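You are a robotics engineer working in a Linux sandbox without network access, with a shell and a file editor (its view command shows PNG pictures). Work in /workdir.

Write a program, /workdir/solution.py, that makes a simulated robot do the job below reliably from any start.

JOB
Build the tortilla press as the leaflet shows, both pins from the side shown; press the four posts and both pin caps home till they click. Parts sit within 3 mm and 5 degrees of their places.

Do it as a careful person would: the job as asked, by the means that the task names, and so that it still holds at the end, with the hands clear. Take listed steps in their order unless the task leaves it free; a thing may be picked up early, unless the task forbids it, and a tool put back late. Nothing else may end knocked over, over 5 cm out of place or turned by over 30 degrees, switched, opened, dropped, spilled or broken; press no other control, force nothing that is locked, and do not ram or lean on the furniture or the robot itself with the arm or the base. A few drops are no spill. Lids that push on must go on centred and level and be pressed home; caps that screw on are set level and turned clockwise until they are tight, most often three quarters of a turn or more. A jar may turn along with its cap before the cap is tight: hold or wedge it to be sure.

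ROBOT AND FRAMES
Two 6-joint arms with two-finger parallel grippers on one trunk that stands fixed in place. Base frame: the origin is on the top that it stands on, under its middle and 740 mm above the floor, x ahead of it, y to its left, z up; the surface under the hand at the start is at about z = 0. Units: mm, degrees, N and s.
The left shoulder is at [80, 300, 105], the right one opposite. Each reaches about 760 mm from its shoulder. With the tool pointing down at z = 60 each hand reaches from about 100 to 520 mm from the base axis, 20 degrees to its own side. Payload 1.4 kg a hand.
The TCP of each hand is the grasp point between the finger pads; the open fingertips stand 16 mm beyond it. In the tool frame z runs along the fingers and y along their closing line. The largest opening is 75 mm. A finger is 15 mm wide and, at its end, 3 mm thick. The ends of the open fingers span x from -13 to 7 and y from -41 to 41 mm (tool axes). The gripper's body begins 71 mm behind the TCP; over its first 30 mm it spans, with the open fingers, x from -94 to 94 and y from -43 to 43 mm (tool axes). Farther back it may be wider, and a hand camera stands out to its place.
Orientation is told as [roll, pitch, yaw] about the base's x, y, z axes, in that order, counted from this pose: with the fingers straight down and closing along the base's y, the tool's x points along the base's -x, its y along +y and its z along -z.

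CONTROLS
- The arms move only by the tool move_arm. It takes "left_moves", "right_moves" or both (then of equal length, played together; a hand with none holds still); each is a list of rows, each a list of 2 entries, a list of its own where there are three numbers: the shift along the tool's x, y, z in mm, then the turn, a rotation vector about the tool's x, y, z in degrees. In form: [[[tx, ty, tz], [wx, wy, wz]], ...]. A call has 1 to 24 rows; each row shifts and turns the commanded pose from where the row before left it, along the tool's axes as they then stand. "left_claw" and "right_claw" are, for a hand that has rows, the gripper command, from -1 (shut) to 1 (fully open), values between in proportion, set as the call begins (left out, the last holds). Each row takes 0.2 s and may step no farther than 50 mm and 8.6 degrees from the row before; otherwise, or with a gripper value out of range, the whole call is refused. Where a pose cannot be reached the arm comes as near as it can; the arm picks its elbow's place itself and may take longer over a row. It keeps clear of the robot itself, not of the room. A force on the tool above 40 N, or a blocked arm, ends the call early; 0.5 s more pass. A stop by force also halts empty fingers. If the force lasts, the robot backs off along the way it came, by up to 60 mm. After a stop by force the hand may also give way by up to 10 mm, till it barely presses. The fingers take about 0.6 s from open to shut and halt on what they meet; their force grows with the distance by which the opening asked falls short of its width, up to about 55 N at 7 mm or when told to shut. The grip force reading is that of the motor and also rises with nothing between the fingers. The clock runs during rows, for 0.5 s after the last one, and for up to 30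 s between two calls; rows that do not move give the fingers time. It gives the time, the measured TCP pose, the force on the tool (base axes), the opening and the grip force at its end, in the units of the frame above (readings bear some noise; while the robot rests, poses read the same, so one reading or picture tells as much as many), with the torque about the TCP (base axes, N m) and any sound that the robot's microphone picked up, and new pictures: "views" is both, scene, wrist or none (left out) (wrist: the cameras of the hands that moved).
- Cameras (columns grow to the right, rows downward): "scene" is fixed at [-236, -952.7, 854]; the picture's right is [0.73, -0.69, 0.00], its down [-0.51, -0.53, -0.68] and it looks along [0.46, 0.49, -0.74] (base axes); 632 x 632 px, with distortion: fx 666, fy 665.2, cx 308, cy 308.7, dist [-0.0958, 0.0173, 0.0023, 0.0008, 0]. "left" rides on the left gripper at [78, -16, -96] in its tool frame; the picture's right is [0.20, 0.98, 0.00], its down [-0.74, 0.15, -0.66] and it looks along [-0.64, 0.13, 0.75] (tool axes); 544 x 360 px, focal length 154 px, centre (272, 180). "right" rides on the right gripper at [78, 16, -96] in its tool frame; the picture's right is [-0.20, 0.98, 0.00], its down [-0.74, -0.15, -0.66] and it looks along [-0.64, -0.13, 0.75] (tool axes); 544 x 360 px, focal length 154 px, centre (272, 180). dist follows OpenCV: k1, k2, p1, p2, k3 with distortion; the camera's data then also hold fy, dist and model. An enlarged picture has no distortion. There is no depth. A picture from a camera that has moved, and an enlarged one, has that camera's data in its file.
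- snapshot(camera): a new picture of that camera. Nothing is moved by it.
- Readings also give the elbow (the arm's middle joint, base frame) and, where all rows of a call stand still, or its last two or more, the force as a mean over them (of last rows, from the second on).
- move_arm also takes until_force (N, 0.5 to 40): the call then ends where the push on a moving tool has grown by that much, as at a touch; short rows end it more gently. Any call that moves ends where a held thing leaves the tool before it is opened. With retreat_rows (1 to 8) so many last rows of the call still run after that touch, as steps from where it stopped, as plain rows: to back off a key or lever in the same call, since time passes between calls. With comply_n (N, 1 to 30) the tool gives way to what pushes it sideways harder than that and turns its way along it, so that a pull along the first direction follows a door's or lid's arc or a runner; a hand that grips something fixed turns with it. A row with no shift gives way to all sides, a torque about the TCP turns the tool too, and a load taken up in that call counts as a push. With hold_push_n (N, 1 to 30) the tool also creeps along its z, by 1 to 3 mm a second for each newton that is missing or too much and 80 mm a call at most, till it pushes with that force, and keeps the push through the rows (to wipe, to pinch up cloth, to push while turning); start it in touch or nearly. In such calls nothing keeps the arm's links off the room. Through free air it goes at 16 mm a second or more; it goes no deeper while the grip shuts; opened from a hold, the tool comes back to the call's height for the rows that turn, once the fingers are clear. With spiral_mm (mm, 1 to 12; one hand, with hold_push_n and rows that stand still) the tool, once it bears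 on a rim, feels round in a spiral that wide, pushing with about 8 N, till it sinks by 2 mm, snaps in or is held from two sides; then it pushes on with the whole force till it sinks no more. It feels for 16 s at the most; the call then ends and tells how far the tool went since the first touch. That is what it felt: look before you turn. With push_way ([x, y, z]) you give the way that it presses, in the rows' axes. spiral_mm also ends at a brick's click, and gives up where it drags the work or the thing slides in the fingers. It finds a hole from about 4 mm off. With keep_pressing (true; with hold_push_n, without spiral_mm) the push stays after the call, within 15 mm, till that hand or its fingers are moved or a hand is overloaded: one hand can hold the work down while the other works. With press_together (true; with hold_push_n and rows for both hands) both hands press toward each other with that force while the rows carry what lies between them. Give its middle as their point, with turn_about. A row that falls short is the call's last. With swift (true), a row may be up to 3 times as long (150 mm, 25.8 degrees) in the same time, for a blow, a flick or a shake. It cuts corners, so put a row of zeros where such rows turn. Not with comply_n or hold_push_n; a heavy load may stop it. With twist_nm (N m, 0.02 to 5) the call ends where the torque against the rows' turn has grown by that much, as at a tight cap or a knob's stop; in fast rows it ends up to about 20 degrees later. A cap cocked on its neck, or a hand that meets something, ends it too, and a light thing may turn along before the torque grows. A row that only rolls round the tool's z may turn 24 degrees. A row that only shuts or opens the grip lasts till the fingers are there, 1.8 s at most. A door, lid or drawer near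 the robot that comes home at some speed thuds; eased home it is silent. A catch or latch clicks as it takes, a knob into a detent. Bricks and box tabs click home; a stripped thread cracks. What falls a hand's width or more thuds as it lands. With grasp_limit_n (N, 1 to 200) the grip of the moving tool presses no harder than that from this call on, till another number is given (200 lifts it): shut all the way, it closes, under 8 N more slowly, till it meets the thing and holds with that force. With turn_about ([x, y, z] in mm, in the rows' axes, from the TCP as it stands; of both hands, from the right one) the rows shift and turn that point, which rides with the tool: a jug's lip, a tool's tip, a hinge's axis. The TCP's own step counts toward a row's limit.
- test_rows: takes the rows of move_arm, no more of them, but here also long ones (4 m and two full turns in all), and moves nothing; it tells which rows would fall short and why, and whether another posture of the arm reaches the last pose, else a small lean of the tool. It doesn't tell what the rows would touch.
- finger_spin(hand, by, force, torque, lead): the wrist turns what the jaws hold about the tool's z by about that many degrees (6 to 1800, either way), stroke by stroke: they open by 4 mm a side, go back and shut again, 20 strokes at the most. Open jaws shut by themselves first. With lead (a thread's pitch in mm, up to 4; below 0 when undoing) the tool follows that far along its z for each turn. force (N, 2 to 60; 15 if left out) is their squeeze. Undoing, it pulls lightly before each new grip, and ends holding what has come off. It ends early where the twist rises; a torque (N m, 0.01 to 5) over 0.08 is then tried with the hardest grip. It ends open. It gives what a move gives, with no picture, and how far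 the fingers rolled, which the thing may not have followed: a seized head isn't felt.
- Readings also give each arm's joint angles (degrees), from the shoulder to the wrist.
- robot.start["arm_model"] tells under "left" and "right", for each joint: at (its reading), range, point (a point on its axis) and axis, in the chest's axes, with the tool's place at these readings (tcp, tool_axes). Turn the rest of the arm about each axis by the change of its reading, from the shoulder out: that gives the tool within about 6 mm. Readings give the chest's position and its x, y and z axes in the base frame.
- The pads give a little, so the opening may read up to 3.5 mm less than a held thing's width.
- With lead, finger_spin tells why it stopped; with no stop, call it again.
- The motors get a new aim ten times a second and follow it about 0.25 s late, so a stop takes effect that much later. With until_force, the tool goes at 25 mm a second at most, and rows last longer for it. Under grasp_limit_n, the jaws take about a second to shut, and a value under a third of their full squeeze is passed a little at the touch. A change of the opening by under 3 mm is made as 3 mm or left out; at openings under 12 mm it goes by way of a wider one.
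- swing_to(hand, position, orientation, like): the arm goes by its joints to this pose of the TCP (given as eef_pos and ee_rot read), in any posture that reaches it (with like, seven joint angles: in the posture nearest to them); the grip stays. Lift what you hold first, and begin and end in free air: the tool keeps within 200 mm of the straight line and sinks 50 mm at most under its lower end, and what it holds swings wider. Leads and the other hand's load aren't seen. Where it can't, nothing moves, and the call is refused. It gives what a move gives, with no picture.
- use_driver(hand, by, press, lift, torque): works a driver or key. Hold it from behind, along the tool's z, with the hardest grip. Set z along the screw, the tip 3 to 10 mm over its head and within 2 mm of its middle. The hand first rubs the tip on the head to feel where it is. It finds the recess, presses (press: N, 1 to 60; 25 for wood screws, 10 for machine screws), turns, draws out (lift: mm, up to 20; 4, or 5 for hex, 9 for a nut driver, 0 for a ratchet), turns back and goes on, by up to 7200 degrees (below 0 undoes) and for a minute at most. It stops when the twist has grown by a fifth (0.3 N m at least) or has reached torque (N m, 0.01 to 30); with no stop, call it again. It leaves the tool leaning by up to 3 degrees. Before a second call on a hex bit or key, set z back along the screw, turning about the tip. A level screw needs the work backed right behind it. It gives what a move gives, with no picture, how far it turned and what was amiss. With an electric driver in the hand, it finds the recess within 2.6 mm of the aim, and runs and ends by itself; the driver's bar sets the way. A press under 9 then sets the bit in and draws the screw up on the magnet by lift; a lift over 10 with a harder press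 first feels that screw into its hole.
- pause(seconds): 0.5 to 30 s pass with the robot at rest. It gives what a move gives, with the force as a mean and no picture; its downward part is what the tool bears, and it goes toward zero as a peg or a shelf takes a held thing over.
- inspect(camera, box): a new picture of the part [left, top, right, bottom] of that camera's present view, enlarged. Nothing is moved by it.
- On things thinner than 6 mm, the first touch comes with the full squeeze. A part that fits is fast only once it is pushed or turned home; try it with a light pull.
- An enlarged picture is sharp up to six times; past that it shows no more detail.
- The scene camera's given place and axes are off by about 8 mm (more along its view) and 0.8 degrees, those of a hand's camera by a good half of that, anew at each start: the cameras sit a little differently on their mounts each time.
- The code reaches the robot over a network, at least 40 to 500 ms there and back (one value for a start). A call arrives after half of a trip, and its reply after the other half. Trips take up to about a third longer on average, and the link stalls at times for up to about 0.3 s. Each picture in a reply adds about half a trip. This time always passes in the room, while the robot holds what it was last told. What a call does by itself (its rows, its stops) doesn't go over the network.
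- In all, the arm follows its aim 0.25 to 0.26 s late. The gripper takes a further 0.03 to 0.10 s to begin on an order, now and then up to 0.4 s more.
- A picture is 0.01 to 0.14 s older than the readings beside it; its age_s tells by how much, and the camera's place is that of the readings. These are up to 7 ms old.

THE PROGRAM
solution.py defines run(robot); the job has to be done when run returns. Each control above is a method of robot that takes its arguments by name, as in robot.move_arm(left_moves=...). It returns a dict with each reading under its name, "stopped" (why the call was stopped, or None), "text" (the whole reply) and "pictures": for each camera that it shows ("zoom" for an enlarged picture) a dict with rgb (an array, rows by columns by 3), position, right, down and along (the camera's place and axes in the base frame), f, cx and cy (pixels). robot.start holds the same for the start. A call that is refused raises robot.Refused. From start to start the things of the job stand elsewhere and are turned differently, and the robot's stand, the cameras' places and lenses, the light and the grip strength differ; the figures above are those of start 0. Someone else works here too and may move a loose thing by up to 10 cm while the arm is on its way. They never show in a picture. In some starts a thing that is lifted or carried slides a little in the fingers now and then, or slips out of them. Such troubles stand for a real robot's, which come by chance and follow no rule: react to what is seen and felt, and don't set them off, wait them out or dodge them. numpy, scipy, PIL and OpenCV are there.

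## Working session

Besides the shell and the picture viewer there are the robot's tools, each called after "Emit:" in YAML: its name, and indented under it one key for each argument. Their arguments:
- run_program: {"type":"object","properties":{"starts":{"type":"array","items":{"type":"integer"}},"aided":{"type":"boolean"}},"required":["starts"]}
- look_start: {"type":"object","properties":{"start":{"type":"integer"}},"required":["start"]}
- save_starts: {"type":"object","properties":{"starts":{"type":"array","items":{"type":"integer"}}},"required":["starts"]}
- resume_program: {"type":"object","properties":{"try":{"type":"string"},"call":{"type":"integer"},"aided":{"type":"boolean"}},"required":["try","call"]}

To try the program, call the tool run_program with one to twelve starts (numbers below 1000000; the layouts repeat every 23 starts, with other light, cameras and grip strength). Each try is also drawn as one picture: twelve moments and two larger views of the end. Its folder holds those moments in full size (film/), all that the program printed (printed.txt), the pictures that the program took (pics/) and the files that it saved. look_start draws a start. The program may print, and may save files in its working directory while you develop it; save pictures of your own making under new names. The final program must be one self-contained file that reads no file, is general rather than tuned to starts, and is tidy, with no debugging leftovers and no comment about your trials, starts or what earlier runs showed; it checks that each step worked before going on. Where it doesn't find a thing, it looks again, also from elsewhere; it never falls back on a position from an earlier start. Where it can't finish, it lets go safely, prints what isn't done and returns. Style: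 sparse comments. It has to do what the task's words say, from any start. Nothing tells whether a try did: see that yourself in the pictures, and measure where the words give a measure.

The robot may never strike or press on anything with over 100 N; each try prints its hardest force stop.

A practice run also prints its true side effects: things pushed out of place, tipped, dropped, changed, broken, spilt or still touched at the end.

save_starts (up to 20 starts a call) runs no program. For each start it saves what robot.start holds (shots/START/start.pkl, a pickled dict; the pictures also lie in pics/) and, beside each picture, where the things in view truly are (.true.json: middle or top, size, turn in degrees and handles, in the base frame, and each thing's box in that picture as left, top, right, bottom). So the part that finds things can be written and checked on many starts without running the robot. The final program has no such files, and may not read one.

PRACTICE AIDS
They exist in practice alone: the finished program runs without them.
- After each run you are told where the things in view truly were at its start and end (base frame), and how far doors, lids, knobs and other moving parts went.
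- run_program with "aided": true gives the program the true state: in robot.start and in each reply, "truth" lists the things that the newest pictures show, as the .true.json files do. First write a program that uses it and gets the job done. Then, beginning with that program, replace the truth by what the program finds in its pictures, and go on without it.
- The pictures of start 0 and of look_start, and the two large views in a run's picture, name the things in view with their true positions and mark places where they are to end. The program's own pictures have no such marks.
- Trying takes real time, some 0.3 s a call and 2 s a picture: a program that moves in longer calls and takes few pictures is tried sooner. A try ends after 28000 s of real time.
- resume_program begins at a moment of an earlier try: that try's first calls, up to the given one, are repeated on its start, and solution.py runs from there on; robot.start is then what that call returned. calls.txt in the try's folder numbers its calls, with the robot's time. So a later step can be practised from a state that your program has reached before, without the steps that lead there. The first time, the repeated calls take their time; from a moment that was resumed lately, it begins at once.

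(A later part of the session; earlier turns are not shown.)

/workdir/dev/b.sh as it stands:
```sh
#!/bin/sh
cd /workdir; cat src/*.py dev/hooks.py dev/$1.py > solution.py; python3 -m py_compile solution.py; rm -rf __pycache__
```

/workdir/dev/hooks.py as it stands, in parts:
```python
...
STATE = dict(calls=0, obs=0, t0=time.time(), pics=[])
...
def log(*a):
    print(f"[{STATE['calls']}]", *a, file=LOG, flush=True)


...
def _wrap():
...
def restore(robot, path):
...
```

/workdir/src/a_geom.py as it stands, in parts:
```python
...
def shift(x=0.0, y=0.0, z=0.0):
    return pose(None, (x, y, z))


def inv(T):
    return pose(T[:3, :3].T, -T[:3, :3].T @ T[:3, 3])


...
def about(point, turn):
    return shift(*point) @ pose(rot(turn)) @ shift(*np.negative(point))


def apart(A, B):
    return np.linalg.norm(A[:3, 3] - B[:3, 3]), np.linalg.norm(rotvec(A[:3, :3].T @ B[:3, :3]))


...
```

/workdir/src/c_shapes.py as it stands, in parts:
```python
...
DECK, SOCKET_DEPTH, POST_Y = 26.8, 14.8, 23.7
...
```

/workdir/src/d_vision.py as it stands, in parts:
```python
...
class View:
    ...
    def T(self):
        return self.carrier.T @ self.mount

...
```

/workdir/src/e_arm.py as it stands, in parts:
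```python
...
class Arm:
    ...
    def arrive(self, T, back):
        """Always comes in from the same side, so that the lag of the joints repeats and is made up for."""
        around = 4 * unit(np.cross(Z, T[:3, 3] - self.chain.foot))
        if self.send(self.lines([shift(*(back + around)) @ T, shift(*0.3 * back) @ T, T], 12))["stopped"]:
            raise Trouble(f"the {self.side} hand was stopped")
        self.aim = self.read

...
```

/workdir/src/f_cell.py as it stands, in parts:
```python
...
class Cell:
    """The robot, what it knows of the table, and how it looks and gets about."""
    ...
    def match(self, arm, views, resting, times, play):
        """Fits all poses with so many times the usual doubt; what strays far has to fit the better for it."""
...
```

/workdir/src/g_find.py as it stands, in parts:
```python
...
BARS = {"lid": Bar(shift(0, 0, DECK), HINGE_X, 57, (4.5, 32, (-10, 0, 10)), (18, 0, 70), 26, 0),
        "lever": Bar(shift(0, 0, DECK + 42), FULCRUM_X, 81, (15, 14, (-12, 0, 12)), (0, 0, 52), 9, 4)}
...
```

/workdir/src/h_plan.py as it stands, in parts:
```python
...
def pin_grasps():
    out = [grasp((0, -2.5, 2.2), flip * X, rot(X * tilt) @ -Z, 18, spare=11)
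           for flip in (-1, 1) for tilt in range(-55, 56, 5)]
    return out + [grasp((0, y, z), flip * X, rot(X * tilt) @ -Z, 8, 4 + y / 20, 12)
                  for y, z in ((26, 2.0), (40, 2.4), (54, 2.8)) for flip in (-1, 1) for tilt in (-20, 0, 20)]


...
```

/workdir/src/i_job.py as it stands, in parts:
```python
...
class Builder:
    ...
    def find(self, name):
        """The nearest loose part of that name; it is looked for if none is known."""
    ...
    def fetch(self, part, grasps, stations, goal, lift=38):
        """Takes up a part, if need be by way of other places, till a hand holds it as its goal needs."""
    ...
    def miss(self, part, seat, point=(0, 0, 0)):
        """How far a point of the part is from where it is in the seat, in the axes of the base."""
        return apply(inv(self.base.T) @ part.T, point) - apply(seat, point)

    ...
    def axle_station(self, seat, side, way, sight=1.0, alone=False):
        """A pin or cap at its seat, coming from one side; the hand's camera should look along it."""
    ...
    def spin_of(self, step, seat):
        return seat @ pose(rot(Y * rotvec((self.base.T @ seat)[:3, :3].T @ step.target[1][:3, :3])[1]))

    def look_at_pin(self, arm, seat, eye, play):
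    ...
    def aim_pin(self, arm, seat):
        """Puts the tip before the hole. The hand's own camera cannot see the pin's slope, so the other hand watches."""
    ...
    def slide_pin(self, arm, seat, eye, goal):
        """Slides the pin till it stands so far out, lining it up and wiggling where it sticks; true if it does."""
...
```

```bash
cd /workdir; cp -r src dev/src_050; for s in 180 185 179; do echo == $s; grep -nE "^\[[0-9]+\]   pin|TROUBLE|force" runs/050_start$s/log.txt | cut -d: -f2- | cut -c1-150 | head -70; done
```

```text
== 180
[328]   pin [ -0.7 -94.   35.1] [ -1.1 -94.   34. ] [-2.6 -1.5 -0.8] [345.05 -22.22]
[332]   pin [  1.5 -80.5  -2.8] [  2.2 -80.5  -4. ] [-5.9 -2.9 -2.9] [344.66 -22.38]
[335]   pin [  0.2 -80.1  -1.9] [  0.8 -80.1  -3.1] [-3.7 -1.9 -1. ] [344.51 -22.39]
[338]   pin [  0.3 -79.   -1.3] [  0.7 -79.   -2.5] [-4.9 -3.5 -2. ] [344.38 -22.59]
[341]   pin [  0.3 -80.3  -2.1] [  1.3 -80.4  -3.2] [-3.9 -2.5 -2.1] [344.62 -22.4 ]
[344]   pin [  0.  -79.4  -1.7] [  0.  -79.4  -2.2] [-4.1 -2.6 -2.2] [344.48 -22.62]
[347]   pin [  0.9 -80.2  -1.9] [  1.8 -80.2  -3.3] [-4.8 -2.5 -1.7] [344.52 -22.82]
[350]   pin [  0.7 -80.9   2.7] [ -0.1 -80.9   3.5] [-5.3 -3.  -2.9] [344.67 -22.28]
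[353]   pin [ -0.9 -80.   -1.2] [ -1.2 -80.   -1.5] [-4.8 -3.1 -1.8] [344.65 -22.56]
[356]   pin [  0.6 -67.5  -0. ] [  0.  -67.5  -1.4] [-2.2 -3.7 -0.7] [344.22 -21.27]
[359]   pin [ -1.6 -68.2   0.2] [ -0.1 -68.3  -4.8] [-3.1 -6.9 -2.2] [344.13 -18.69]
[363]   pin [ -3.5 -70.    1.2] [ -1.4 -70.1  -2.2] [-3.2 -5.  -1.9] [344.46 -18.06]
[367]   pin [ -2.6 -70.5   0.7] [ -1.3 -70.6  -3.3] [-4.6 -5.3 -2.9] [344.59 -17.77]
[371]   pin [ -2.6 -70.4   0.2] [ -1.1 -70.5  -3.8] [-4.3 -5.4 -2.9] [344.59 -17.46]
[375]   pin [ -2.5 -70.6   0.2] [ -0.8 -70.7  -3.6] [-4.2 -5.8 -2.4] [344.64 -16.74]
[378]   pin [ -2.  -76.4  -2.1] [ -1.1 -76.4  -3.6] [3.8 2.6 0. ] [345.79 -19.08]
[382]   pin [ -0.  -86.   -0.8] [  1.  -86.1  -2.4] [-0.4  0.8 -1.7] [345.73 -19.67]
[383] TROUBLE the pin does not go through ['attempt:2504', 'g:2705', 'fit_pin:2406']
[422]   pin [ -1.7 -95.2  33.9] [ -0.7 -95.2  30.7] [-1.7 -1.  -0.7] [346.13 -20.02]
[426]   pin [  1.  -83.4   0.2] [  1.2 -83.4  -0.6] [-3.4 -1.8 -0.8] [345.47 -19.67]
[429]   pin [  1.2 -81.6   0.8] [  1.2 -81.6   0.4] [-3.7 -2.6 -1.9] [345.34 -19.49]
[432]   pin [  0.8 -62.8  -0.2] [  0.5 -62.8   0.1] [-3.7 -3.3 -1.8] [345.28 -19.6 ]
[435]   pin [  0.1 -45.3  -0.7] [ -0.3 -45.3  -0.5] [-3.9 -4.6 -1. ] [345.13 -19.75]
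[438]   pin [ -0.5 -29.1  -0.4] [ -0.5 -29.1  -0.5] [-3.5 -3.  -0.8] [344.96 -19.46]
[441]   pin [  0.1 -16.3  -0.6] [ -0.  -16.3  -1. ] [-3.5 -4.3 -0.5] [344.73 -19.63]
[582]   pin [ -1.4 -97.4  34.4] [ -0.8 -97.4  32.7] [-0.4 -0.4 -1.8] [346.41 -19.25]
[586]   pin [ -1.3 -83.2  -0.3] [ -1.2 -83.2  -2.2] [-1.9 -2.6 -1. ] [345.95 -19.07]
[589]   pin [  0.1 -79.   -3.6] [  1.1 -79.   -3.3] [-1.9 -3.2 -1.5] [345.82 -19.2 ]
[592]   pin [  1.3 -81.1   4.4] [  0.4 -81.1   5.2] [-1.9 -2.7 -1.2] [346.2  -18.95]
[595]   pin [ -1.1 -82.7  -0.8] [ -1.4 -82.8  -1.7] [-0.5 -2.6 -1.9] [345.95 -18.98]
[598]   pin [  1.  -80.5   0.7] [  0.8 -80.5   1.1] [-1.3 -2.3 -3.2] [345.81 -19.06]
[601]   pin [  0.9 -64.7  -0.1] [  0.7 -64.7  -0.1] [-1.9 -3.8 -2.1] [345.5  -18.68]
[604]   pin [  0.6 -48.   -0.6] [  0.5 -48.   -0.5] [-0.7 -2.6 -1.4] [345.49 -18.62]
[607]   pin [  1.2 -32.6  -0.7] [  1.  -32.6  -0.4] [-1.4 -2.4 -1.7] [345.49 -18.47]
[610]   pin [  1.3 -17.9  -0.8] [  1.5 -17.9  -0.6] [-1.2 -4.7 -2.2] [345.42 -18.14]
== 185
[396]   pin [ -1.1 -95.2  34.4] [  0.1 -95.3  30. ] [-1.2  0.2  0.1] [345.63 -18.93]
[400]   pin [  2.2 -81.1  -1.9] [  2.7 -81.2  -5. ] [-2.7 -1.1 -1. ] [345.19 -18.91]
[403]   pin [  0.2 -82.6   2.1] [ -0.2 -82.6   3.9] [-4.  -2.5 -1.9] [345.17 -18.21]
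[406]   pin [ -0.5 -80.5   1. ] [ -0.6 -80.5   1.6] [-3.5 -3.1 -1.5] [345.31 -18.55]
[409]   pin [ -1.6 -81.7  -1.1] [ -1.5 -81.7  -1.9] [-3.6 -2.3 -1.7] [345.34 -18.32]
[412]   pin [  0.9 -81.7   0.7] [  0.6 -81.7   1. ] [-4.8 -2.7 -1.7] [344.94 -18.14]
[415]   pin [  1.2 -66.4   0.4] [  1.  -66.4   0.4] [-3.7 -2.5 -4.1] [345.06 -17.79]
[418]   pin [  0.9 -50.    0.1] [  0.5 -50.    0.1] [-5.3 -3.4 -2.1] [344.82 -18.28]
[421]   pin [  0.4 -32.6  -0.6] [  0.5 -32.6  -0.6] [-6.  -4.  -2.8] [345.04 -18.51]
[424]   pin [  0.4 -14.5  -0.8] [  0.5 -14.5  -0.6] [-5.4 -2.5 -2.2] [345.02 -18.44]
[508]    mv l 2 t 772.8 [346.8, 296.3, 23.2] F [0.1, 0.5, 0.9] gap 29.7 {'left_claw': -1.0} stopped in row 1 (left hand): the force on the tool passed
[517]    mv l 6 t 789.1 [376.2, 302.2, 38.8] F [-1.1, -2.9, 16.9] gap 29.7  stopped in row 5 (left hand): the force on the tool passed its limit at 46
[523] TROUBLE the lever is not seen where it was expected ['attempt:2504', 'g:2705', 'lay:2277', 'fetch:2125', 'pick:1983', 'observe2:2589', 'observe:
[631]   pin [  1.  -98.6  35.9] [  0.6 -98.6  33.8] [ 0.  -0.6  0.5] [344.81 -19.04]
[635]   pin [ -0.3 -82.5  -1.3] [ -0.6 -82.5  -2.5] [-2.2 -3.1 -2.1] [344.9  -18.62]
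[638]   pin [  1.7 -79.3   1. ] [  1.7 -79.3   1.2] [-1.4 -2.5 -1.5] [344.88 -18.69]
[641]   pin [ -0.6 -82.7  -1.7] [ -0.3 -82.7  -3.2] [-2.  -2.7 -1.2] [344.88 -18.67]
[644]   pin [ -0.9 -79.4  -1.4] [ -0.4 -79.4  -1.5] [-2.2 -2.4 -1.7] [345.06 -18.73]
[647]   pin [ -0.6 -70.3  -0.9] [ -0.  -70.3  -3.2] [-0.6 -6.1 -3.4] [344.71 -16.59]
[651]   pin [  0.1 -60.2   1.3] [  0.1 -60.2   0.4] [-1.5 -3.8 -2.6] [345.03 -17.39]
[654]   pin [  0.2 -43.7   0.3] [  0.1 -43.7   0.2] [-2.3 -4.6 -3.5] [345.03 -17.86]
[657]   pin [  0.2 -33.9   0.7] [ -0.2 -33.9  -0.7] [-2.  -6.3 -5.7] [344.51 -16.17]
[661]   pin [  1.  -32.5   0.4] [ -0.8 -32.5  -0.7] [-2.9 -5.3 -7.5] [343.59 -13.96]
[665]   pin [  1.3 -31.8   0.8] [ -0.9 -31.8  -0.5] [-4.  -6.  -7.3] [342.42 -11.03]
[669]   pin [  1.1 -29.1   0.1] [ -0.8 -29.1  -0.7] [-2.5 -4.9 -7.2] [342.24  -9.03]
[673]   pin [  1.3 -26.6  -0.1] [ -1.  -26.7  -0.6] [-3.5 -4.7 -9.5] [340.89  -5.94]
[676]   pin [  2.3 -36.2  -0.5] [  0.2 -36.2   0.6] [ 1.1  4.8 -2.3] [341.13  -7.31]
[679]   pin [  1.9 -47.8  -0.1] [ -0.1 -47.8   1. ] [2.6 3.9 0. ] [340.92  -7.07]
[682]   pin [  3.2 -61.2   0.1] [  0.9 -61.3   0.9] [ 2.6  3.7 -0.1] [340.99  -6.64]
[685]   pin [  3.  -75.5   0.9] [  0.8 -75.5   1.6] [ 1.5  2.9 -0.1] [340.75  -6.39]
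[688]   pin [  2.8 -88.2   0.9] [  0.8 -88.2   1.5] [1.2 3.8 0.4] [340.66  -6.2 ]
[689] TROUBLE the pin does not go through ['attempt:2504', 'g:2705', 'fit_pin:2406']
[738]   pin [ -3.  -95.9  33. ] [ -2.8 -95.9  31.6] [ 0.  -1.6 -1.5] [340.16  -5.17]
[742]   pin [ -1.7 -81.6  -3.2] [ -2.4 -81.6  -2.3] [-0.2 -3.2 -0.4] [339.96  -5.49]
[745]   pin [ -0.2 -80.1  -0.9] [  0.1 -80.1  -0.6] [-0.1 -2.1 -1.2] [340.15  -5.43]
[748]   pin [  1.1 -71.    2. ] [  1.4 -71.   -0.5] [-1.4 -5.4 -0.7] [339.26  -3.59]
[752]   pin [  0.  -59.3   0.6] [ -0.1 -59.3   0.5] [ 0.  -3.8 -2.2] [339.61  -4.61]
[755]   pin [  0.5 -42.6   1.1] [  0.4 -42.6   0.8] [ 0.3 -3.4 -2.1] [339.47  -4.51]
[758]   pin [  1.1 -25.2   0. ] [  0.9 -25.2  -0.2] [ 0.7 -4.4 -1.3] [339.21  -4.67]
[761]   pin [  0.8 -15.6   0.4] [  0.7 -15.6  -0.3] [ 0.3 -5.  -1.2] [339.08  -4.03]
== 179
[438]   pin [ -0.4 -98.4  36.3] [ -0.2 -98.4  36.5] [ 0.8 -0.4 -1.2] [ 337.76 -239.82]
[442]   pin [  1.4 -82.9  -3.1] [  0.4 -83.   -4.5] [ 4.4 -3.  -1.4] [ 337.71 -237.88]
[445]   pin [ -1.1 -83.2  -0.6] [ -1.1 -83.3  -4.7] [ 5.  -3.5 -0.8] [ 337.71 -237.97]
[448]   pin [  0.1 -80.5   2.3] [ -0.6 -80.5   2. ] [ 3.5 -2.  -0.2] [ 337.41 -237.12]
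[451]   pin [  1.1 -79.5   0.5] [  1.2 -79.5   1. ] [ 4.3 -3.   0. ] [ 337.52 -236.78]
[454]   pin [ -1.5 -76.8  -0.5] [  2.6 -76.9  -2.4] [ 3.7 -4.8  0.2] [ 337.26 -232.98]
[458]   pin [  0.2 -69.3  -2.1] [  0.4 -69.3  -3.5] [ 3.6 -1.1 -2.7] [ 337.48 -233.53]
[461]   pin [ -0.6 -54.4  -1.3] [ -0.6 -54.4  -2.3] [ 3.5 -1.9 -0.4] [ 337.81 -234.14]
[464]   pin [ -0.4 -39.   -1.1] [ -0.5 -39.   -2. ] [ 3.8 -1.6 -0.9] [ 338.03 -234.1 ]
[467]   pin [ -0.5 -23.7  -1.2] [ -0.2 -23.7  -1.8] [ 3.1 -3.2  1.1] [ 337.88 -233.57]
[470]   pin [ -0.3 -14.7  -0.6] [  0.  -14.7  -1.5] [-0.5 -4.2  1.2] [ 337.99 -233.89]
[608]   pin [ -1.3 -93.   38.4] [ -2.5 -93.   38. ] [ 0.4 -2.3  0.8] [ 339.93 -234.51]
[612]   pin [  0.9 -80.4   0.4] [  1.  -80.4  -1.2] [ 0.8 -2.5  0.7] [ 339.65 -234.14]
[615]   pin [ -0.8 -82.7  -1.2] [ -0.6 -82.7  -0.8] [ 1.2 -3.2  0. ] [ 339.42 -233.7 ]
[618]   pin [ -0.8 -64.9  -0.2] [ -1.1 -64.9   0.4] [ 1.1 -2.   0.4] [ 339.51 -234.19]
[621]   pin [ -0.3 -45.1  -0.8] [ -0.6 -45.1  -0. ] [ 0.7 -3.   1.3] [ 339.48 -234.4 ]
[624]   pin [  0.  -25.   -0.4] [ -0.1 -25.    0.5] [ 0.  -0.8  1.2] [ 339.04 -234.84]
[627]   pin [  0.6 -11.3  -0.2] [  0.1 -11.3   0.1] [ 0.5 -3.1  2.2] [ 338.95 -234.78]
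```

```bash
cd /workdir; cat > dev/q9.py <<'E'
import re,glob,numpy as np
np.set_printoptions(precision=1,suppress=True,linewidth=200)
rows=[]
for f in sorted(glob.glob('runs/0[2-9]*_start*/log.txt')):
    if int(f[5:8])<29: continue
    L=[]
    for l in open(f):
        if re.match(r'\[\d+\]   pin ',l):
            v=[float(x) for x in re.findall(r'-?\d+\.?\d*(?:e-?\d+)?',l)]
            if len(v)>=12: L.append(v[:12])
    L=np.array(L)
    for i in range(1,len(L)-1):
        if L[i,3]>25:  # start of an attempt
            pass
    starts=[i for i in range(len(L)) if L[i,3]>25]+[len(L)]
    for a,b in zip(starts,starts[1:]):
        S=L[a+1:b]
        if len(S)<2: continue
        k=next((i for i in range(1,len(S)) if S[i,2]>-77.5 or np.hypot(*(S[i,10:12]-S[i-1,10:12]))>2),None)
        if k is None: continue
        prog=S[k,2]-S[k-1,2]
        rows.append([k,S[k-1,1],S[k-1,3],S[k-1,4],S[k-1,6],S[k,1],S[k,3],S[k,4],S[k,6],prog,len(S)-k,S[:,2].max(),np.hypot(*(S[-1,10:12]-S[0,10:12]))])
R=np.array(rows); print(len(R))
bad=R[:,9]<13
print('cols: aims hx hz tx tz | hx hz tx tz prog strokes deepest drag')
print('good mean',R[~bad].mean(0)); print('good sd  ',R[~bad].std(0)); print('bad',bad.sum()); print(R[bad])
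print('late trouble'); print(R[~bad&(R[:,10]>6)])
E
python3 dev/q9.py
```

```text
132
cols: aims hx hz tx tz | hx hz tx tz prog strokes deepest drag
good mean [  2.4   0.    0.1   0.1  -0.1   0.2   0.1   0.2  -0.   16.9   4.4 -15.2   0.9]
good sd   [1.3 0.7 0.6 0.6 0.7 0.7 0.7 0.6 0.7 1.3 3.  2.  1.5]
bad 20
[[  1.    0.2  -0.5  -0.   -0.9  -0.4   0.4  -0.2  -2.5  10.4   4.  -19.5   0.3]
 [  4.    0.4   0.5   0.2   1.1   0.9   0.3   2.5  -1.    1.6   7.  -17.5   7.1]
 [  2.   -0.3   0.   -1.2   0.5  -1.7   0.2  -1.9  -1.6   8.9   7.  -18.9   1.5]
 [  5.   -0.4  -0.1  -0.5   0.3  -0.4   0.6   0.6  -3.5   3.9  18.  -17.    1. ]
 [  2.   -0.7   1.    0.   -0.9   0.1   0.9   0.6  -2.3  12.1   5.  -18.1   2. ]
 [  1.    0.6  -0.5   0.4  -0.4   0.8  -0.1   1.3  -2.9   9.2   5.  -18.2   0.9]
 [  1.   -1.3   0.6  -1.   -0.6  -0.9   1.7   0.1  -2.2   8.7   5.  -17.6   1.3]
 [ 10.    0.6  -2.1   1.2  -3.8  -0.6  -0.5  -0.   -5.3   7.8   5.  -15.6   0.8]
 [  2.   -0.3   0.5  -1.    0.9  -0.1   0.   -0.8  -1.8  10.5   5.  -12.5   0.4]
 [  1.    0.9  -0.1   0.9   0.5   0.8  -0.3   0.3  -2.4   8.7   6.  -17.8   1.4]
 [  3.    0.4  -0.3   0.8  -0.2   0.3  -1.7   1.2  -3.1  10.9   5.  -17.5   1.2]
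 [  8.    1.5  -1.4   0.6  -1.    1.5  -0.9   2.5  -4.6   3.2   6.  -18.    2.8]
 [  4.   -0.4   0.6  -0.4   1.   -1.3   0.    1.3  -1.3   3.6   6.  -15.7   6. ]
 [  3.   -0.9  -0.6  -1.3  -0.3  -0.8  -0.6   0.   -4.    5.    7.  -75.8   1. ]
 [  4.    0.5  -3.5   0.2  -4.5   1.2   7.6   1.7   9.7   7.6  11.  -15.1   3.9]
 [  4.    1.1   0.5   1.2   1.   -1.5  -0.5   2.6  -2.4   2.7   6.  -14.7   4. ]
 [  8.   -0.9  -1.2  -1.2  -1.5   0.6  -0.    0.   -1.4  12.5   8.  -67.5   2.9]
 [  4.   -0.9  -1.4  -0.4  -1.5  -0.6  -0.9  -0.   -3.2   9.1  13.  -26.6  13.1]
 [  2.   -0.2  -0.9   0.1  -0.6   1.1   2.    1.4  -0.5   9.1   5.  -15.6   1.7]
 [  4.    0.   -0.2   0.3   0.3   0.1  -1.3   1.   -2.4  10.6   7.  -16.4   1. ]]
late trouble
[[  2.    1.6   1.    0.7   0.9   1.4   1.    0.8   1.2  13.3  36.  -18.4  15.8]]
```

```bash
cd /workdir; cat dev/rs.sh dev/rs_t.py dev/rs.py 2>/dev/null | head -60; sed -n 120,200p dev/hooks.py; ls runs/050_start180/*.pkl runs/050_start179/*.pkl; grep -n "def about" -A4 src/a_geom.py
```

```text
#!/bin/sh
# rs.sh CP FORGET STEPS
cd /workdir; python3 - "$1" "$2" "$3" <<'P'
import sys
s = open('dev/rs_t.py').read().replace('@CP@', sys.argv[1]).replace('@FORGET@', repr([v for v in sys.argv[2].split(',') if v])).replace('@STEPS@', repr(sys.argv[3].split(',')))
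open('dev/rs.py', 'w').write(s)
P
sh dev/b.sh rs
def run(robot):
    _wrap(); _points('fit_post', 'lay', 'review', 'fit_pin', 'fit_cap')
    b, *args = restore(robot, '@CP@')
    b.awkward = Counter()
    for n in @FORGET@:
        for t in [t for t in b.cell.named(n) if not t.built]: b.survey.forget(t)
    for label, action, a in [s for s in b.steps() if s[0] in @STEPS@]:
        print(label, b.attempt(action, a))
    b.attempt(b.withdraw, recovering=False)
def run(robot):
    _wrap(); _points('fit_post', 'lay', 'review', 'fit_pin', 'fit_cap')
    b, *args = restore(robot, '045_start170/cp_0738_fit_pin.pkl')
    b.awkward = Counter()
    for n in []:
        for t in [t for t in b.cell.named(n) if not t.built]: b.survey.forget(t)
    for label, action, a in [s for s in b.steps() if s[0] in ["the lever's pin"]]:
        print(label, b.attempt(action, a))
    b.attempt(b.withdraw, recovering=False)
            w, h, _ = POSTS[n]
            T = flat(x, y, yaw + 270, 8) @ pose(rot(X * 90)) @ shift(0, 0, -h / 2) if t['tilt'] > 45 else flat(x, y, yaw + 90, z - h / 2)
        else:
            T = {'pin': flat(x, y, yaw, z) @ shift(0, -38), 'cap': flat(x, y, yaw + 180, z)}.get(n, flat(x, y, yaw + 90) @ shift({'lid': -13, 'lever': -10.5}.get(n, 0)))
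        out.append(Part(n, KINDS[n].shape, T))
        if n not in ROUND: out[-1].floor = 0
    return out


def from_truth(cell, truth):
    cell.things += true_parts(truth)
    if not cell.named('board'):
        p = cell.named('cap')[0]
        cell.things.append(Part('board', KINDS['board'].shape, p.T @ shift(*-np.array(CAP_PLACES[0])))); cell.things[-1].floor = 0
    for p in cell.named('pin') + cell.named('cap'): p.parent = cell.named('board')[0]




class _P(pickle.Pickler):
    def persistent_id(s, o):
        if isinstance(o, type) and globals().get(o.__name__) is o and o.__module__ == __name__: return o.__name__
        if isinstance(o, Shape) and hasattr(o, 'key'): return o.key
        if isinstance(o, Shape) and any(o is k.shape for k in KINDS.values()): return ('_kind', ([n for n, k in KINDS.items() if k.shape is o][0],))
        if isinstance(o, np.ndarray) and o.ndim == 3 and o.dtype == np.uint8: return ('_blank', o.shape)
        if isinstance(o, Spy) or isinstance(o, View) or callable(o) and getattr(o, '__name__', '') in ('<lambda>', 'price'): return 'None'


class _U(pickle.Unpickler):
    def persistent_load(s, n): return globals().get(n) if isinstance(n, str) else globals()[n[0]](*n[1])


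def _kind(n): return KINDS[n].shape


def _blank(*shape): return np.zeros(shape, np.uint8)


def _keyed(n, f):
    def g(*a):
        s = f(*a); s.key = (n, a); return s
    return g


for _n in [n for n in list(globals()) if n.endswith('_shape') and n != 'finger_shape']: globals()[_n] = _keyed(_n, globals()[_n])


def checkpoint(name, obj):
    log('checkpoint', name)
    with open(f'cp_{STATE["calls"]:04d}_{name}.pkl', 'wb') as f: _P(f).dump(obj)


def restore(robot, path):
    import glob
    path = sorted(glob.glob('/workdir/runs/' + path))[-1]
    obj = _U(open(path, 'rb')).load()
    STATE['calls'] = int(os.path.basename(path)[3:7])
    obj[0].cell.robot = Spy(robot)
    for t in obj[0].cell.things: t.name = NAMES.get(t.name, t.name)
    return obj


def _points(*names):
    def wrapped(n, f):
        def g(self, *a):
            checkpoint(n, (self, *a))
            return f(self, *a)
        return g
    for n in names: setattr(Builder, n, wrapped(n, getattr(Builder, n)))


def dev_scene(cell, base):
    v = cell.zoom(None, base.corners(), 40)
    T = search([v], base, [(shift(*base.middle()), [15, 15, 8, .6, .6, 1.])], 3000)
    cell.scene.T = base.T @ inv(T) @ cell.scene.T
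    log('scene', fit([(v, base)], [cell.scene], [Tie(None, cell.scene, shift(*base.middle()), [10, 10, 10, .8, .8, .8])]))
runs/050_start179/cp_0136_fit_post.pkl
runs/050_start179/cp_0180_fit_post.pkl
runs/050_start179/cp_0254_fit_post.pkl
runs/050_start179/cp_0301_fit_post.pkl
runs/050_start179/cp_0387_lay.pkl
runs/050_start179/cp_0419_fit_pin.pkl
runs/050_start179/cp_0472_fit_cap.pkl
runs/050_start179/cp_0539_review.pkl
runs/050_start179/cp_0548_lay.pkl
runs/050_start179/cp_0590_fit_pin.pkl
runs/050_start179/cp_0629_fit_cap.pkl
runs/050_start179/cp_0700_review.pkl
runs/050_start179/cp_0709_lay.pkl
runs/050_start180/cp_0056_fit_post.pkl
runs/050_start180/cp_0099_fit_post.pkl
runs/050_start180/cp_0159_fit_post.pkl
runs/050_start180/cp_0230_fit_post.pkl
runs/050_start180/cp_0269_lay.pkl
runs/050_start180/cp_0310_fit_pin.pkl
runs/050_start180/cp_0399_fit_pin.pkl
runs/050_start180/cp_0399_review.pkl
runs/050_start180/cp_0404_lay.pkl
runs/050_start180/cp_0443_fit_cap.pkl
runs/050_start180/cp_0507_review.pkl
runs/050_start180/cp_0516_lay.pkl
runs/050_start180/cp_0560_fit_pin.pkl
runs/050_start180/cp_0612_fit_cap.pkl
runs/050_start180/cp_0674_review.pkl
runs/050_start180/cp_0683_lay.pkl
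58:def about(point, turn):
59-    return shift(*point) @ pose(rot(turn)) @ shift(*np.negative(point))
60-
61-
62-def apart(A, B):
```

```bash
cd /workdir; for s in 179 180; do grep -B3 "checkpoint fit_pin" runs/050_start$s/log.txt | cut -c1-100; done; grep " mv " runs/050_start179/log.txt | awk '{print $1,$6}' | sed -n '100p;150p;200p'; grep move_arm runs/050_start179/calls.txt | sed -n '100p;150p;200p'; grep " mv " runs/050_start180/log.txt | awk '{print $1,$6}' | sed -n '100p;150p;200p'; grep move_arm runs/050_start180/calls.txt | sed -n '100p;150p;200p'
```

```text
[417]    mv r 5 t 598.0 [336.4, -230.0, 110.6] F [-2.5, -0.4, -1.2] gap 45.9   
[419] obs rw ['1.74 0.88 0.88 lid'] base: [ 0.6 -0.1 -0.3 -0.  -0.1 -0.3] lid: [ 0.1 -0.2 -3.6 -0.2 
[419]   lay lid [0.7 0.7 1.2] [-0.7 -0.5]
[419] checkpoint fit_pin
--
[588]    mv r 5 t 847.6 [360.1, -226.3, 138.4] F [3.2, 0.7, 0.7] gap 45.9   
[590] obs rw ['1.66 0.81 0.86 lever'] base: [-0.   0.3 -0.3  0.1 -0.   0.5] lever: [ 0.   0.2 -0.9  
[590]   lay lever [0.8 0.3 1. ] [0.8 0.7]
[590] checkpoint fit_pin
[308]    mv l 5 t 464.9 [350.5, -42.1, 120.6] F [0.3, -1.1, 0.4] gap 46.0   
[310] obs lw ['1.61 0.79 0.79 lid'] base: [ 0.9  1.6 -1.   0.1  0.1  0.1] lid: [ 1.1  1.3 -3.7  0.8 
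[310]   lay lid [0.2 0.2 1.4] [ 0.2 -1.1]
[310] checkpoint fit_pin
--
[399]   sight crate 0.65 0.77 1 [ 398. -592.   20.]
[399]   sight pin 1.12 1.00 1 [ 260. -343.   22.]
[399] examined (1195, 1196) 8s [('pin', 260, -343)]
[399] checkpoint fit_pin
--
[558]    mv l 5 t 822.8 [372.4, -30.5, 139.6] F [-3.6, 6.0, -3.3] gap 45.8   
[560] obs lw ['1.57 0.78 0.78 lever'] base: [-0.9  0.1 -0.4  0.1  0.1  0.1] lever: [-0.7  0.  -1.1  
[560]   lay lever [0.7 0.8 1. ] [-0.7 -0.5]
[560] checkpoint fit_pin
[248] 364.3
[346] 495.3
[443] 632.7
248 364.3 s move_arm
346 495.3 s move_arm
443 632.7 s move_arm
[191] 293.0
[266] 406.2
[372] 549.3
191 293.0 s move_arm
266 406.2 s move_arm
372 549.3 s move_arm
```

```bash
cd /workdir; for r in 048_start172 048_start176 050_start179; do echo $r; ls runs/$r/pics/*.png | sed 's/.*\///' | sort -n | awk -F_ '{print $1+0}' | uniq > /tmp/a; grep -E "inspect|snap" runs/$r/calls.txt | awk '{print $1}' > /tmp/b; paste <(tail -n +2 /tmp/a) /tmp/b | awk '{d=$1-$2; if(d!=p) printf "%s/%s ", $1,$2; p=d}' | cut -c1-400; echo; done; sed -n 12,32p runs/048_start172/calls.txt | tr '\n' ';'
```

```text
048_start172
7/6 13/11 26/23 37/32 55/48 65/56 75/64 85/72 96/81 107/90 112/94 136/115 149/127 152/129 161/137 172/147 178/152 192/165 205/177 214/185 223/193 246/214 267/234 276/242 293/258 306/270 325/288 351/313 362/323 386/346 410/369 425/383 457/414 464/420 490/445 527/481 552/505 574/526 619/570 

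048_start176
9/8 25/23 35/31 45/40 55/48 70/61 85/74 97/84 106/92 109/94 117/101 127/110 131/113 147/127 154/133 166/144 176/153 185/161 202/177 221/194 230/202 242/213 263/233 276/245 290/258 315/282 327/293 341/306 364/328 391/354 414/376 437/398 460/420 494/453 523/481 544/501 571/527 595/550 620/574 654/607 689/641 718/669 751/701 792/741 836/784 877/824 928/874 970/915 1015/959 1064/1007 1122/1064 1171/11

050_start179
7/6 13/11 27/23 37/32 41/35 49/41 58/49 61/51 69/57 79/66 82/68 89/74 99/82 108/90 117/98 126/106 135/114 146/124 155/132 163/139 176/151 186/160 197/170 218/190 222/193 240/210 249/218 258/226 274/241 293/259 305/270 324/288 347/310 369/331 389/350 408/368 432/391 445/403 474/431 494/450 522/477 543/497 594/547 600/552 624/575 664/614 702/651 736/684 

12 12.5 s inspect;13 12.9 s inspect;14 13.4 s inspect;15 13.8 s inspect;16 14.2 s inspect;17 14.6 s inspect;18 15.1 s inspect;19 15.5 s inspect;20 45.9 s test_rows;21 46.2 s test_rows;22 49.2 s move_arm;23 49.5 s inspect;24 50.1 s inspect;25 50.7 s inspect;26 51.1 s inspect;27 51.6 s test_rows;28 54.6 s move_arm;29 55.0 s test_rows;30 55.4 s test_rows;31 59.0 s move_arm;32 59.3 s inspect;
```

```bash
cd /workdir; cat > dev/u21_t.py <<'E'
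def run(robot):
    _wrap()
    b, name = restore(robot, '@CP@')
    base, pin, x = b.base, b.find("pin"), BARS[name].x
    seat = shift(x, -POST_Y - 15.6, BARS[name].z)
    goal = b.axle_station(shift(0, -16) @ seat, -1, 70, alone=True)
    step = b.fetch(pin, pin_grasps(), b.round_stations, goal, 38)
    arm, plain = step.arm, b.spin_of(step, seat)
    eye = b.aim_pin(arm, plain)
    play = Cell.IN_HAND * (1, 1, 1, 1, 0.45, 1)
    for bias in (1.5, -1.5, 3, 0, 1.5, 4.5, -1.5, 3, 0, 1.5, 3, 0):
        seat = about(plain[:3, 3], np.degrees(bias / 84) * X) @ plain
        for tries in range(10):
            arm.arrive(base.T @ shift(0, -81) @ seat @ inv(arm.grip), -12 * base.T[:3, 1])
            b.look_at_pin(arm, seat, eye, play)
            if all(np.hypot(*b.miss(pin, seat, y * Y)[::2]) < most + 0.15 * tries for y, most in ((84, 1.2), (0, 1.8))): break
        tip, was, n = b.miss(pin, plain, 84 * Y), base.T, STATE['obs']
        ok = b.slide_pin(arm, seat, eye, 16)
        print(f'bias {bias} tip {tip[0]:.1f} {tip[2]:.1f} ok {ok} strokes {STATE["obs"] - n} drag {apart(was @ plain, base.T @ plain)[0]:.1f}'); log('CYCLE', bias)
        if not b.slide_pin(arm, plain, eye, 92): print('stuck'); break
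E
sed "s#@CP@#050_start180/cp_0310_fit_pin.pkl#" dev/u21_t.py > dev/u21.py; sh dev/b.sh u21
```

```text
(no output)
```

Emit:
resume_program:
  try: "050_start180"
  call: 310

```text
start 180: the program ran to its end; ended at 969 s after 417 calls; force stops 0; side effects: tp pin1 is still touched; picture: runs/051_start180/film.png
truly, at the start (base frame, mm): press base middle [340.0, -30.0, 14.0], turned -90.0 degrees; press lid middle [222.0, 167.0, 21.0], turned -96.0 degrees; press lever middle [451.0, 214.0, 25.0], turned 8.0 degrees; hinge pin middle [201.0, -354.0, 22.0], turned 6.0 degrees; hinge pin middle [256.0, -349.0, 22.0], turned 6.0 degrees; short post middle [410.0, -176.0, 8.0], turned -43.0 degrees; short post middle [340.0, -224.0, 8.0], turned 89.0 degrees; tall post middle [445.0, -346.0, 8.0], turned 1.0 degrees; tall post middle [138.0, -69.0, 8.0], turned 78.0 degrees; pin cap middle [304.0, -305.0, 17.0], turned -174.0 degrees; pin cap middle [310.0, -365.0, 17.0], turned -174.0 degrees; cactus jelly jar middle [320.0, 395.0, 41.0], turned -90.0 degrees; pin board middle [255.0, -345.0, 11.0], turned -84.0 degrees; post rack middle [255.0, -195.0, 10.0], turned -90.0 degrees; cactus jelly jar middle [210.0, 395.0, 41.0], turned -90.0 degrees; gift crate middle [347.0, 565.0, 20.0], turned -90.0 degrees
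truly, at the end (base frame, mm): press base middle [337.0, -2.0, 14.0], turned -80.0 degrees; press lid middle [349.0, 0.0, 48.0], turned -79.0 degrees; press lever middle [445.0, 248.0, 25.0], turned 6.0 degrees; hinge pin middle [202.0, -354.0, 22.0], turned 6.0 degrees; hinge pin middle [444.0, -30.0, 58.0], turned 63.0 degrees; short post middle [431.0, 39.0, 42.0], turned 100.0 degrees; short post middle [440.0, -8.0, 42.0], turned 101.0 degrees; tall post middle [239.0, -44.0, 54.0], turned -80.0 degrees; tall post middle [230.0, 3.0, 54.0], turned -80.0 degrees; tortilla press leaflet middle [604.0, -60.0, 133.0], turned -90.0 degrees; post rack middle [255.0, -195.0, 10.0], turned -90.0 degrees; pin board middle [255.0, -345.0, 11.0], turned -84.0 degrees; cactus jelly jar middle [320.0, 395.0, 41.0], turned -90.0 degrees; cactus jelly jar middle [210.0, 395.0, 41.0], turned -90.0 degrees
bias 1.5 tip 0.5 1.2 ok True strokes 5 drag 0.5
bias -1.5 tip 0.6 -3.4 ok False strokes 5 drag 4.0
bias 3 tip -0.4 3.2 ok True strokes 5 drag 1.0
bias 0 tip -0.6 0.7 ok True strokes 4 drag 0.3
bias 1.5 tip 0.2 1.4 ok True strokes 4 drag 0.5
bias 4.5 tip 0.3 4.4 ok True strokes 6 drag 1.1
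bias -1.5 tip 0.2 -0.2 ok True strokes 19 drag 57.5
stuck
```

```bash
cd /workdir; awk '/CYCLE 4.5/{f=1} f' runs/051_start180/log.txt | grep -E "^\[[0-9]+\]   pin|CYCLE|obs" | cut -c1-170 | sed -n '10,80p'
```

```text
[621] obs rw ['0.90 0.90 0.91 base'] base: [-0.   0.3  0.   0.   0.   0.1] pin: [-0. -0.  0.  0. -0. -0.]
[621]   pin [ -1.7 -85.   -2.2] [ -0.9 -85.    0.5] [4.1 2.8 0.2] [345.43 -22.99]
[624] obs rw ['0.92 0.92 0.93 base'] base: [ 0.2  0.2 -0.  -0.   0.  -0. ] pin: [-0. -0.  0.  0. -0. -0.]
[624]   pin [ -1.8 -90.3  -1.8] [ -1.5 -90.3   1.6] [4.8 3.8 0.5] [345.68 -22.75]
[627] obs rw ['1.74 0.85 0.93 base'] base: [-1.6  0.7 -0.1  0.   0.1  0.5] pin: [-0.   0.1  0.  -1.4 -0.   0.4]
[627]   pin [  1.1 -81.9   1.3] [  2. -82.  -1.] [-4.5 -3.1 -1.8] [345.08 -22.56]
[630] obs rw ['1.77 0.89 0.89 pin'] base: [-0.1 -0.4  0.3 -0.2 -0.   0.1] pin: [ 0.   1.3 -1.7  0.6 -0.  -0.4]
[630]   pin [ -0.4 -82.1  -2.6] [ -0.  -82.1  -2. ] [-4.5 -2.5 -2.2] [345.11 -22.5 ]
[633] obs rw ['1.69 0.84 0.84 pin'] base: [-0.  -1.   0.6 -0.1 -0.  -0. ] pin: [ 0.2  1.6 -2.3 -1.  -0.1 -0.3]
[633]   pin [  1.4 -76.4  -3. ] [  2.1 -76.4  -3.7] [-3.5 -2.6 -1.6] [345.12 -22.71]
[636] obs rw ['1.64 0.77 0.79 pin'] base: [-0.2 -0.3  0.1 -0.   0.  -0.1] pin: [ 0.2  0.3 -0.3 -1.3 -0.2  0.1]
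[636]   pin [  1.  -81.   -0.8] [  1.2 -81.1  -3.4] [-5.3 -3.5 -2.1] [345.05 -22.73]
[639] obs rw ['1.67 0.80 0.86 pin'] base: [-0.4  0.5 -0.1 -0.   0.1 -0.1] pin: [ 0.1 -0.4  0.4 -0.2 -0.  -0. ]
[639]   pin [  0.2 -81.7   1.5] [  0.2 -81.7   1.3] [-4.4 -2.9 -1. ] [344.95 -22.35]
[642] obs rw ['0.88 0.89 0.91 base'] base: [-0.7  2.  -0.3 -0.   0.  -0.1] pin: [-0. -0.  0.  0. -0. -0.]
[642]   pin [  0.1 -72.6   2.7] [  0.4 -72.6   0.8] [-3.8 -4.2 -1.9] [344.59 -20.55]
[645] obs rw ['0.90 0.91 0.91 base'] base: [-0.5  2.3 -0.2  0.  -0.   1.1] pin: [-0. -0.  0.  0. -0. -0.]
[645]   pin [ -2.3 -72.7   3.9] [ -0.1 -72.9  -0.7] [-4.  -7.7  1.3] [344.35 -18.6 ]
[649] obs rw ['0.90 0.90 0.93 base'] base: [ 0.3  0.6 -0.2 -0.   0.   0.2] pin: [ 0.  0.  0.  0. -0. -0.]
[649]   pin [ -3.5 -73.2   1.3] [ -2.6 -73.4  -2. ] [-4.2 -5.7 -1.9] [344.68 -18.01]
[653] obs rw ['0.90 0.90 0.90 base'] base: [ 0.   0.5  0.1  0.  -0.   0.2] pin: [ 0.  0.  0.  0. -0. -0.]
[653]   pin [ -3.6 -73.7   0.1] [ -2.7 -73.9  -3.2] [-2.6 -6.  -2.9] [344.73 -17.67]
[657] obs rw ['0.90 0.90 0.93 base'] base: [-0.1 -0.7  0.   0.  -0.  -0.3] pin: [-0. -0.  0.  0.  0. -0.]
[657]   pin [  1.7 -65.1  -0.6] [  2.  -65.1  -1.4] [-2.8 -3.7 -3.9] [344.59 -18.35]
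[660] obs rw ['0.90 0.90 0.94 base'] base: [ 0.   0.5 -0.   0.  -0.  -0. ] pin: [ 0.  0.  0. -0. -0. -0.]
[660]   pin [  1.5 -53.3  -0.2] [  1.8 -53.3  -1.5] [-2.2 -2.9 -1.7] [344.55 -18.04]
[663] obs rw ['0.90 0.90 0.93 base'] base: [ 0.2  1.3  0.   0.  -0.   0.6] pin: [ 0. -0.  0. -0.  0. -0.]
[663]   pin [  0.9 -44.7  -0.5] [  2.  -44.7  -2.1] [-2.6 -5.2 -5.1] [344.65 -17.01]
[667] obs rw ['0.89 0.90 0.92 base'] base: [ 0.3  2.8  0.   0.  -0.1  1.1] pin: [-0.  0.  0.  0. -0.  0.]
[667]   pin [  0.4 -43.7  -0.7] [  2.4 -43.8  -2.7] [-5.9 -6.3 -4.9] [344.84 -14.71]
[671] obs rw ['0.88 0.89 0.91 base'] base: [ 0.7  0.7 -0.   0.  -0.1  0.4] pin: [ 0.  0.  0.  0. -0.  0.]
[671]   pin [  0.8 -38.   -1.4] [  2.1 -38.   -2.9] [-3.7 -4.  -5.5] [345.21 -14.13]
[674] obs rw ['0.83 0.86 0.88 base'] base: [-0.7  7.7  0.1  0.1 -0.1  2.5] pin: [ 0. -0.  0.  0. -0.  0.]
[674]   pin [ -0.9 -37.8  -1.3] [  3.6 -38.   -3.3] [-3.  -7.1 -5.1] [344.73  -8.04]
[678] obs rw ['0.90 0.90 0.91 base'] base: [ 0.4  2.9  0.1  0.1 -0.1  1.2] pin: [ 0.  0.  0.  0. -0.  0.]
[678]   pin [  0.3 -37.7  -1.3] [  2.5 -37.8  -3. ] [-3.  -6.5 -5.6] [344.88  -5.71]
[682] obs rw ['0.88 0.88 0.89 base'] base: [ 0.9  0.5  0.1  0.  -0.1  0.3] pin: [-0. -0.  0.  0. -0.  0.]
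[682]   pin [  1.  -31.5  -1.7] [  1.7 -31.5  -2.8] [-3.8 -4.3 -6.6] [345.3   -5.27]
[685] obs rw ['0.86 0.89 0.92 base'] base: [-0.6  7.9  0.2  0.1 -0.1  2.3] pin: [ 0.  0.  0.  0. -0.  0.]
[685]   pin [ -0.2 -31.4  -1.7] [  3.3 -31.5  -3.3] [-3.5 -7.5 -7.3] [344.48   0.91]
[689] obs rw ['0.88 0.89 0.91 base'] base: [ 0.2  3.8  0.4  0.1 -0.1  1.3] pin: [-0.  0.  0.  0. -0.  0.]
[689]   pin [  0.3 -31.3  -1.5] [  2.5 -31.3  -2.9] [ 1.1 -3.  -5.6] [344.22   3.67]
[693] obs rw ['0.87 0.87 0.87 base'] base: [-0.1  3.5  0.   0.1 -0.   1.1] pin: [ 0. -0.  0.  0. -0.  0.]
[693]   pin [  0.5 -31.   -1.7] [  2.5 -31.1  -3.5] [-3.2 -5.6 -6.6] [343.9   6.3]
[697] obs rw ['0.90 0.91 0.94 base'] base: [ 0.6  2.3  0.1  0.  -0.1  0.8] pin: [ 0.  0.  0.  0. -0.  0.]
[697]   pin [  0.7 -28.9  -1.7] [  2.2 -28.9  -2.6] [-3.8 -6.7 -8. ] [344.05   8.09]
[701] obs rw ['0.87 0.87 0.87 base'] base: [ 0.6  1.5  0.  -0.  -0.1  0.2] pin: [-0.  0.  0.  0. -0.  0.]
[701]   pin [  1.  -22.4  -2.2] [  1.6 -22.4  -2.8] [-4.2 -4.8 -8.6] [344.22   9.44]
[704] obs rw ['0.87 0.87 0.89 base'] base: [ 0.3  2.4 -0.1  0.  -0.1  0.7] pin: [ 0.  0.  0.  0. -0.  0.]
[704]   pin [  0.8 -22.4  -2.1] [  2.3 -22.4  -2.9] [-3.8 -6.8 -8.1] [344.09  11.43]
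[708] obs rw ['0.84 0.84 0.85 base'] base: [-0.4  1.1  0.1  0.  -0.   0.3] pin: [-0.  0.  0.  0. -0.  0.]
[708]   pin [  1.  -20.3  -2.2] [  1.6 -20.3  -2.9] [-2.6 -6.4 -8.2] [343.66  12.13]
[708] CYCLE -1.5
[711] obs rw ['0.88 0.88 0.91 base'] base: [ 1.7 -3.2 -0.1 -0.1 -0.1 -0.3] pin: [ 0.  0.  0.  0. -0.  0.]
[711]   pin [  1.1 -24.6  -2.8] [  1.5 -24.6  -2.8] [ 5.8  5.9 -1.6] [345.02  10.01]
[715] obs rw ['0.88 0.88 0.90 base'] base: [-1.5 -2.2 -0.  -0.   0.1 -0.9] pin: [ 0.  0.  0. -0.  0. -0.]
[715]   pin [  1.6 -28.4  -2.3] [  0.8 -28.4  -1.4] [ 5.4  5.4 -0.8] [344.38   7.95]
[719] obs rw ['0.89 0.89 0.91 base'] base: [-1.5 -2.2 -0.1 -0.   0.1 -0.9] pin: [ 0.  0.  0.  0.  0. -0.]
[719]   pin [  1.9 -32.1  -1.6] [  1.1 -32.1  -0.8] [-1.8 -1.1 -2.8] [343.77   5.92]
[723] obs rw ['0.90 0.90 0.93 base'] base: [-0.7 -1.3  0.  -0.   0.1 -0.7] pin: [ 0. -0.  0. -0. -0.  0.]
[723]   pin [  1.5 -36.6  -1.2] [  0.9 -36.6  -0.2] [-3.  -1.2 -2.5] [343.48   4.73]
[727] obs rw ['0.87 0.88 0.90 base'] base: [-1.3 -1.2 -0.1 -0.   0.1 -0.7] pin: [ 0. -0.  0.  0. -0. -0.]
[727]   pin [  1.7 -41.7  -1.5] [  1.3 -41.7  -0.8] [-6.9 -4.3 -6.2] [342.87   3.61]
```

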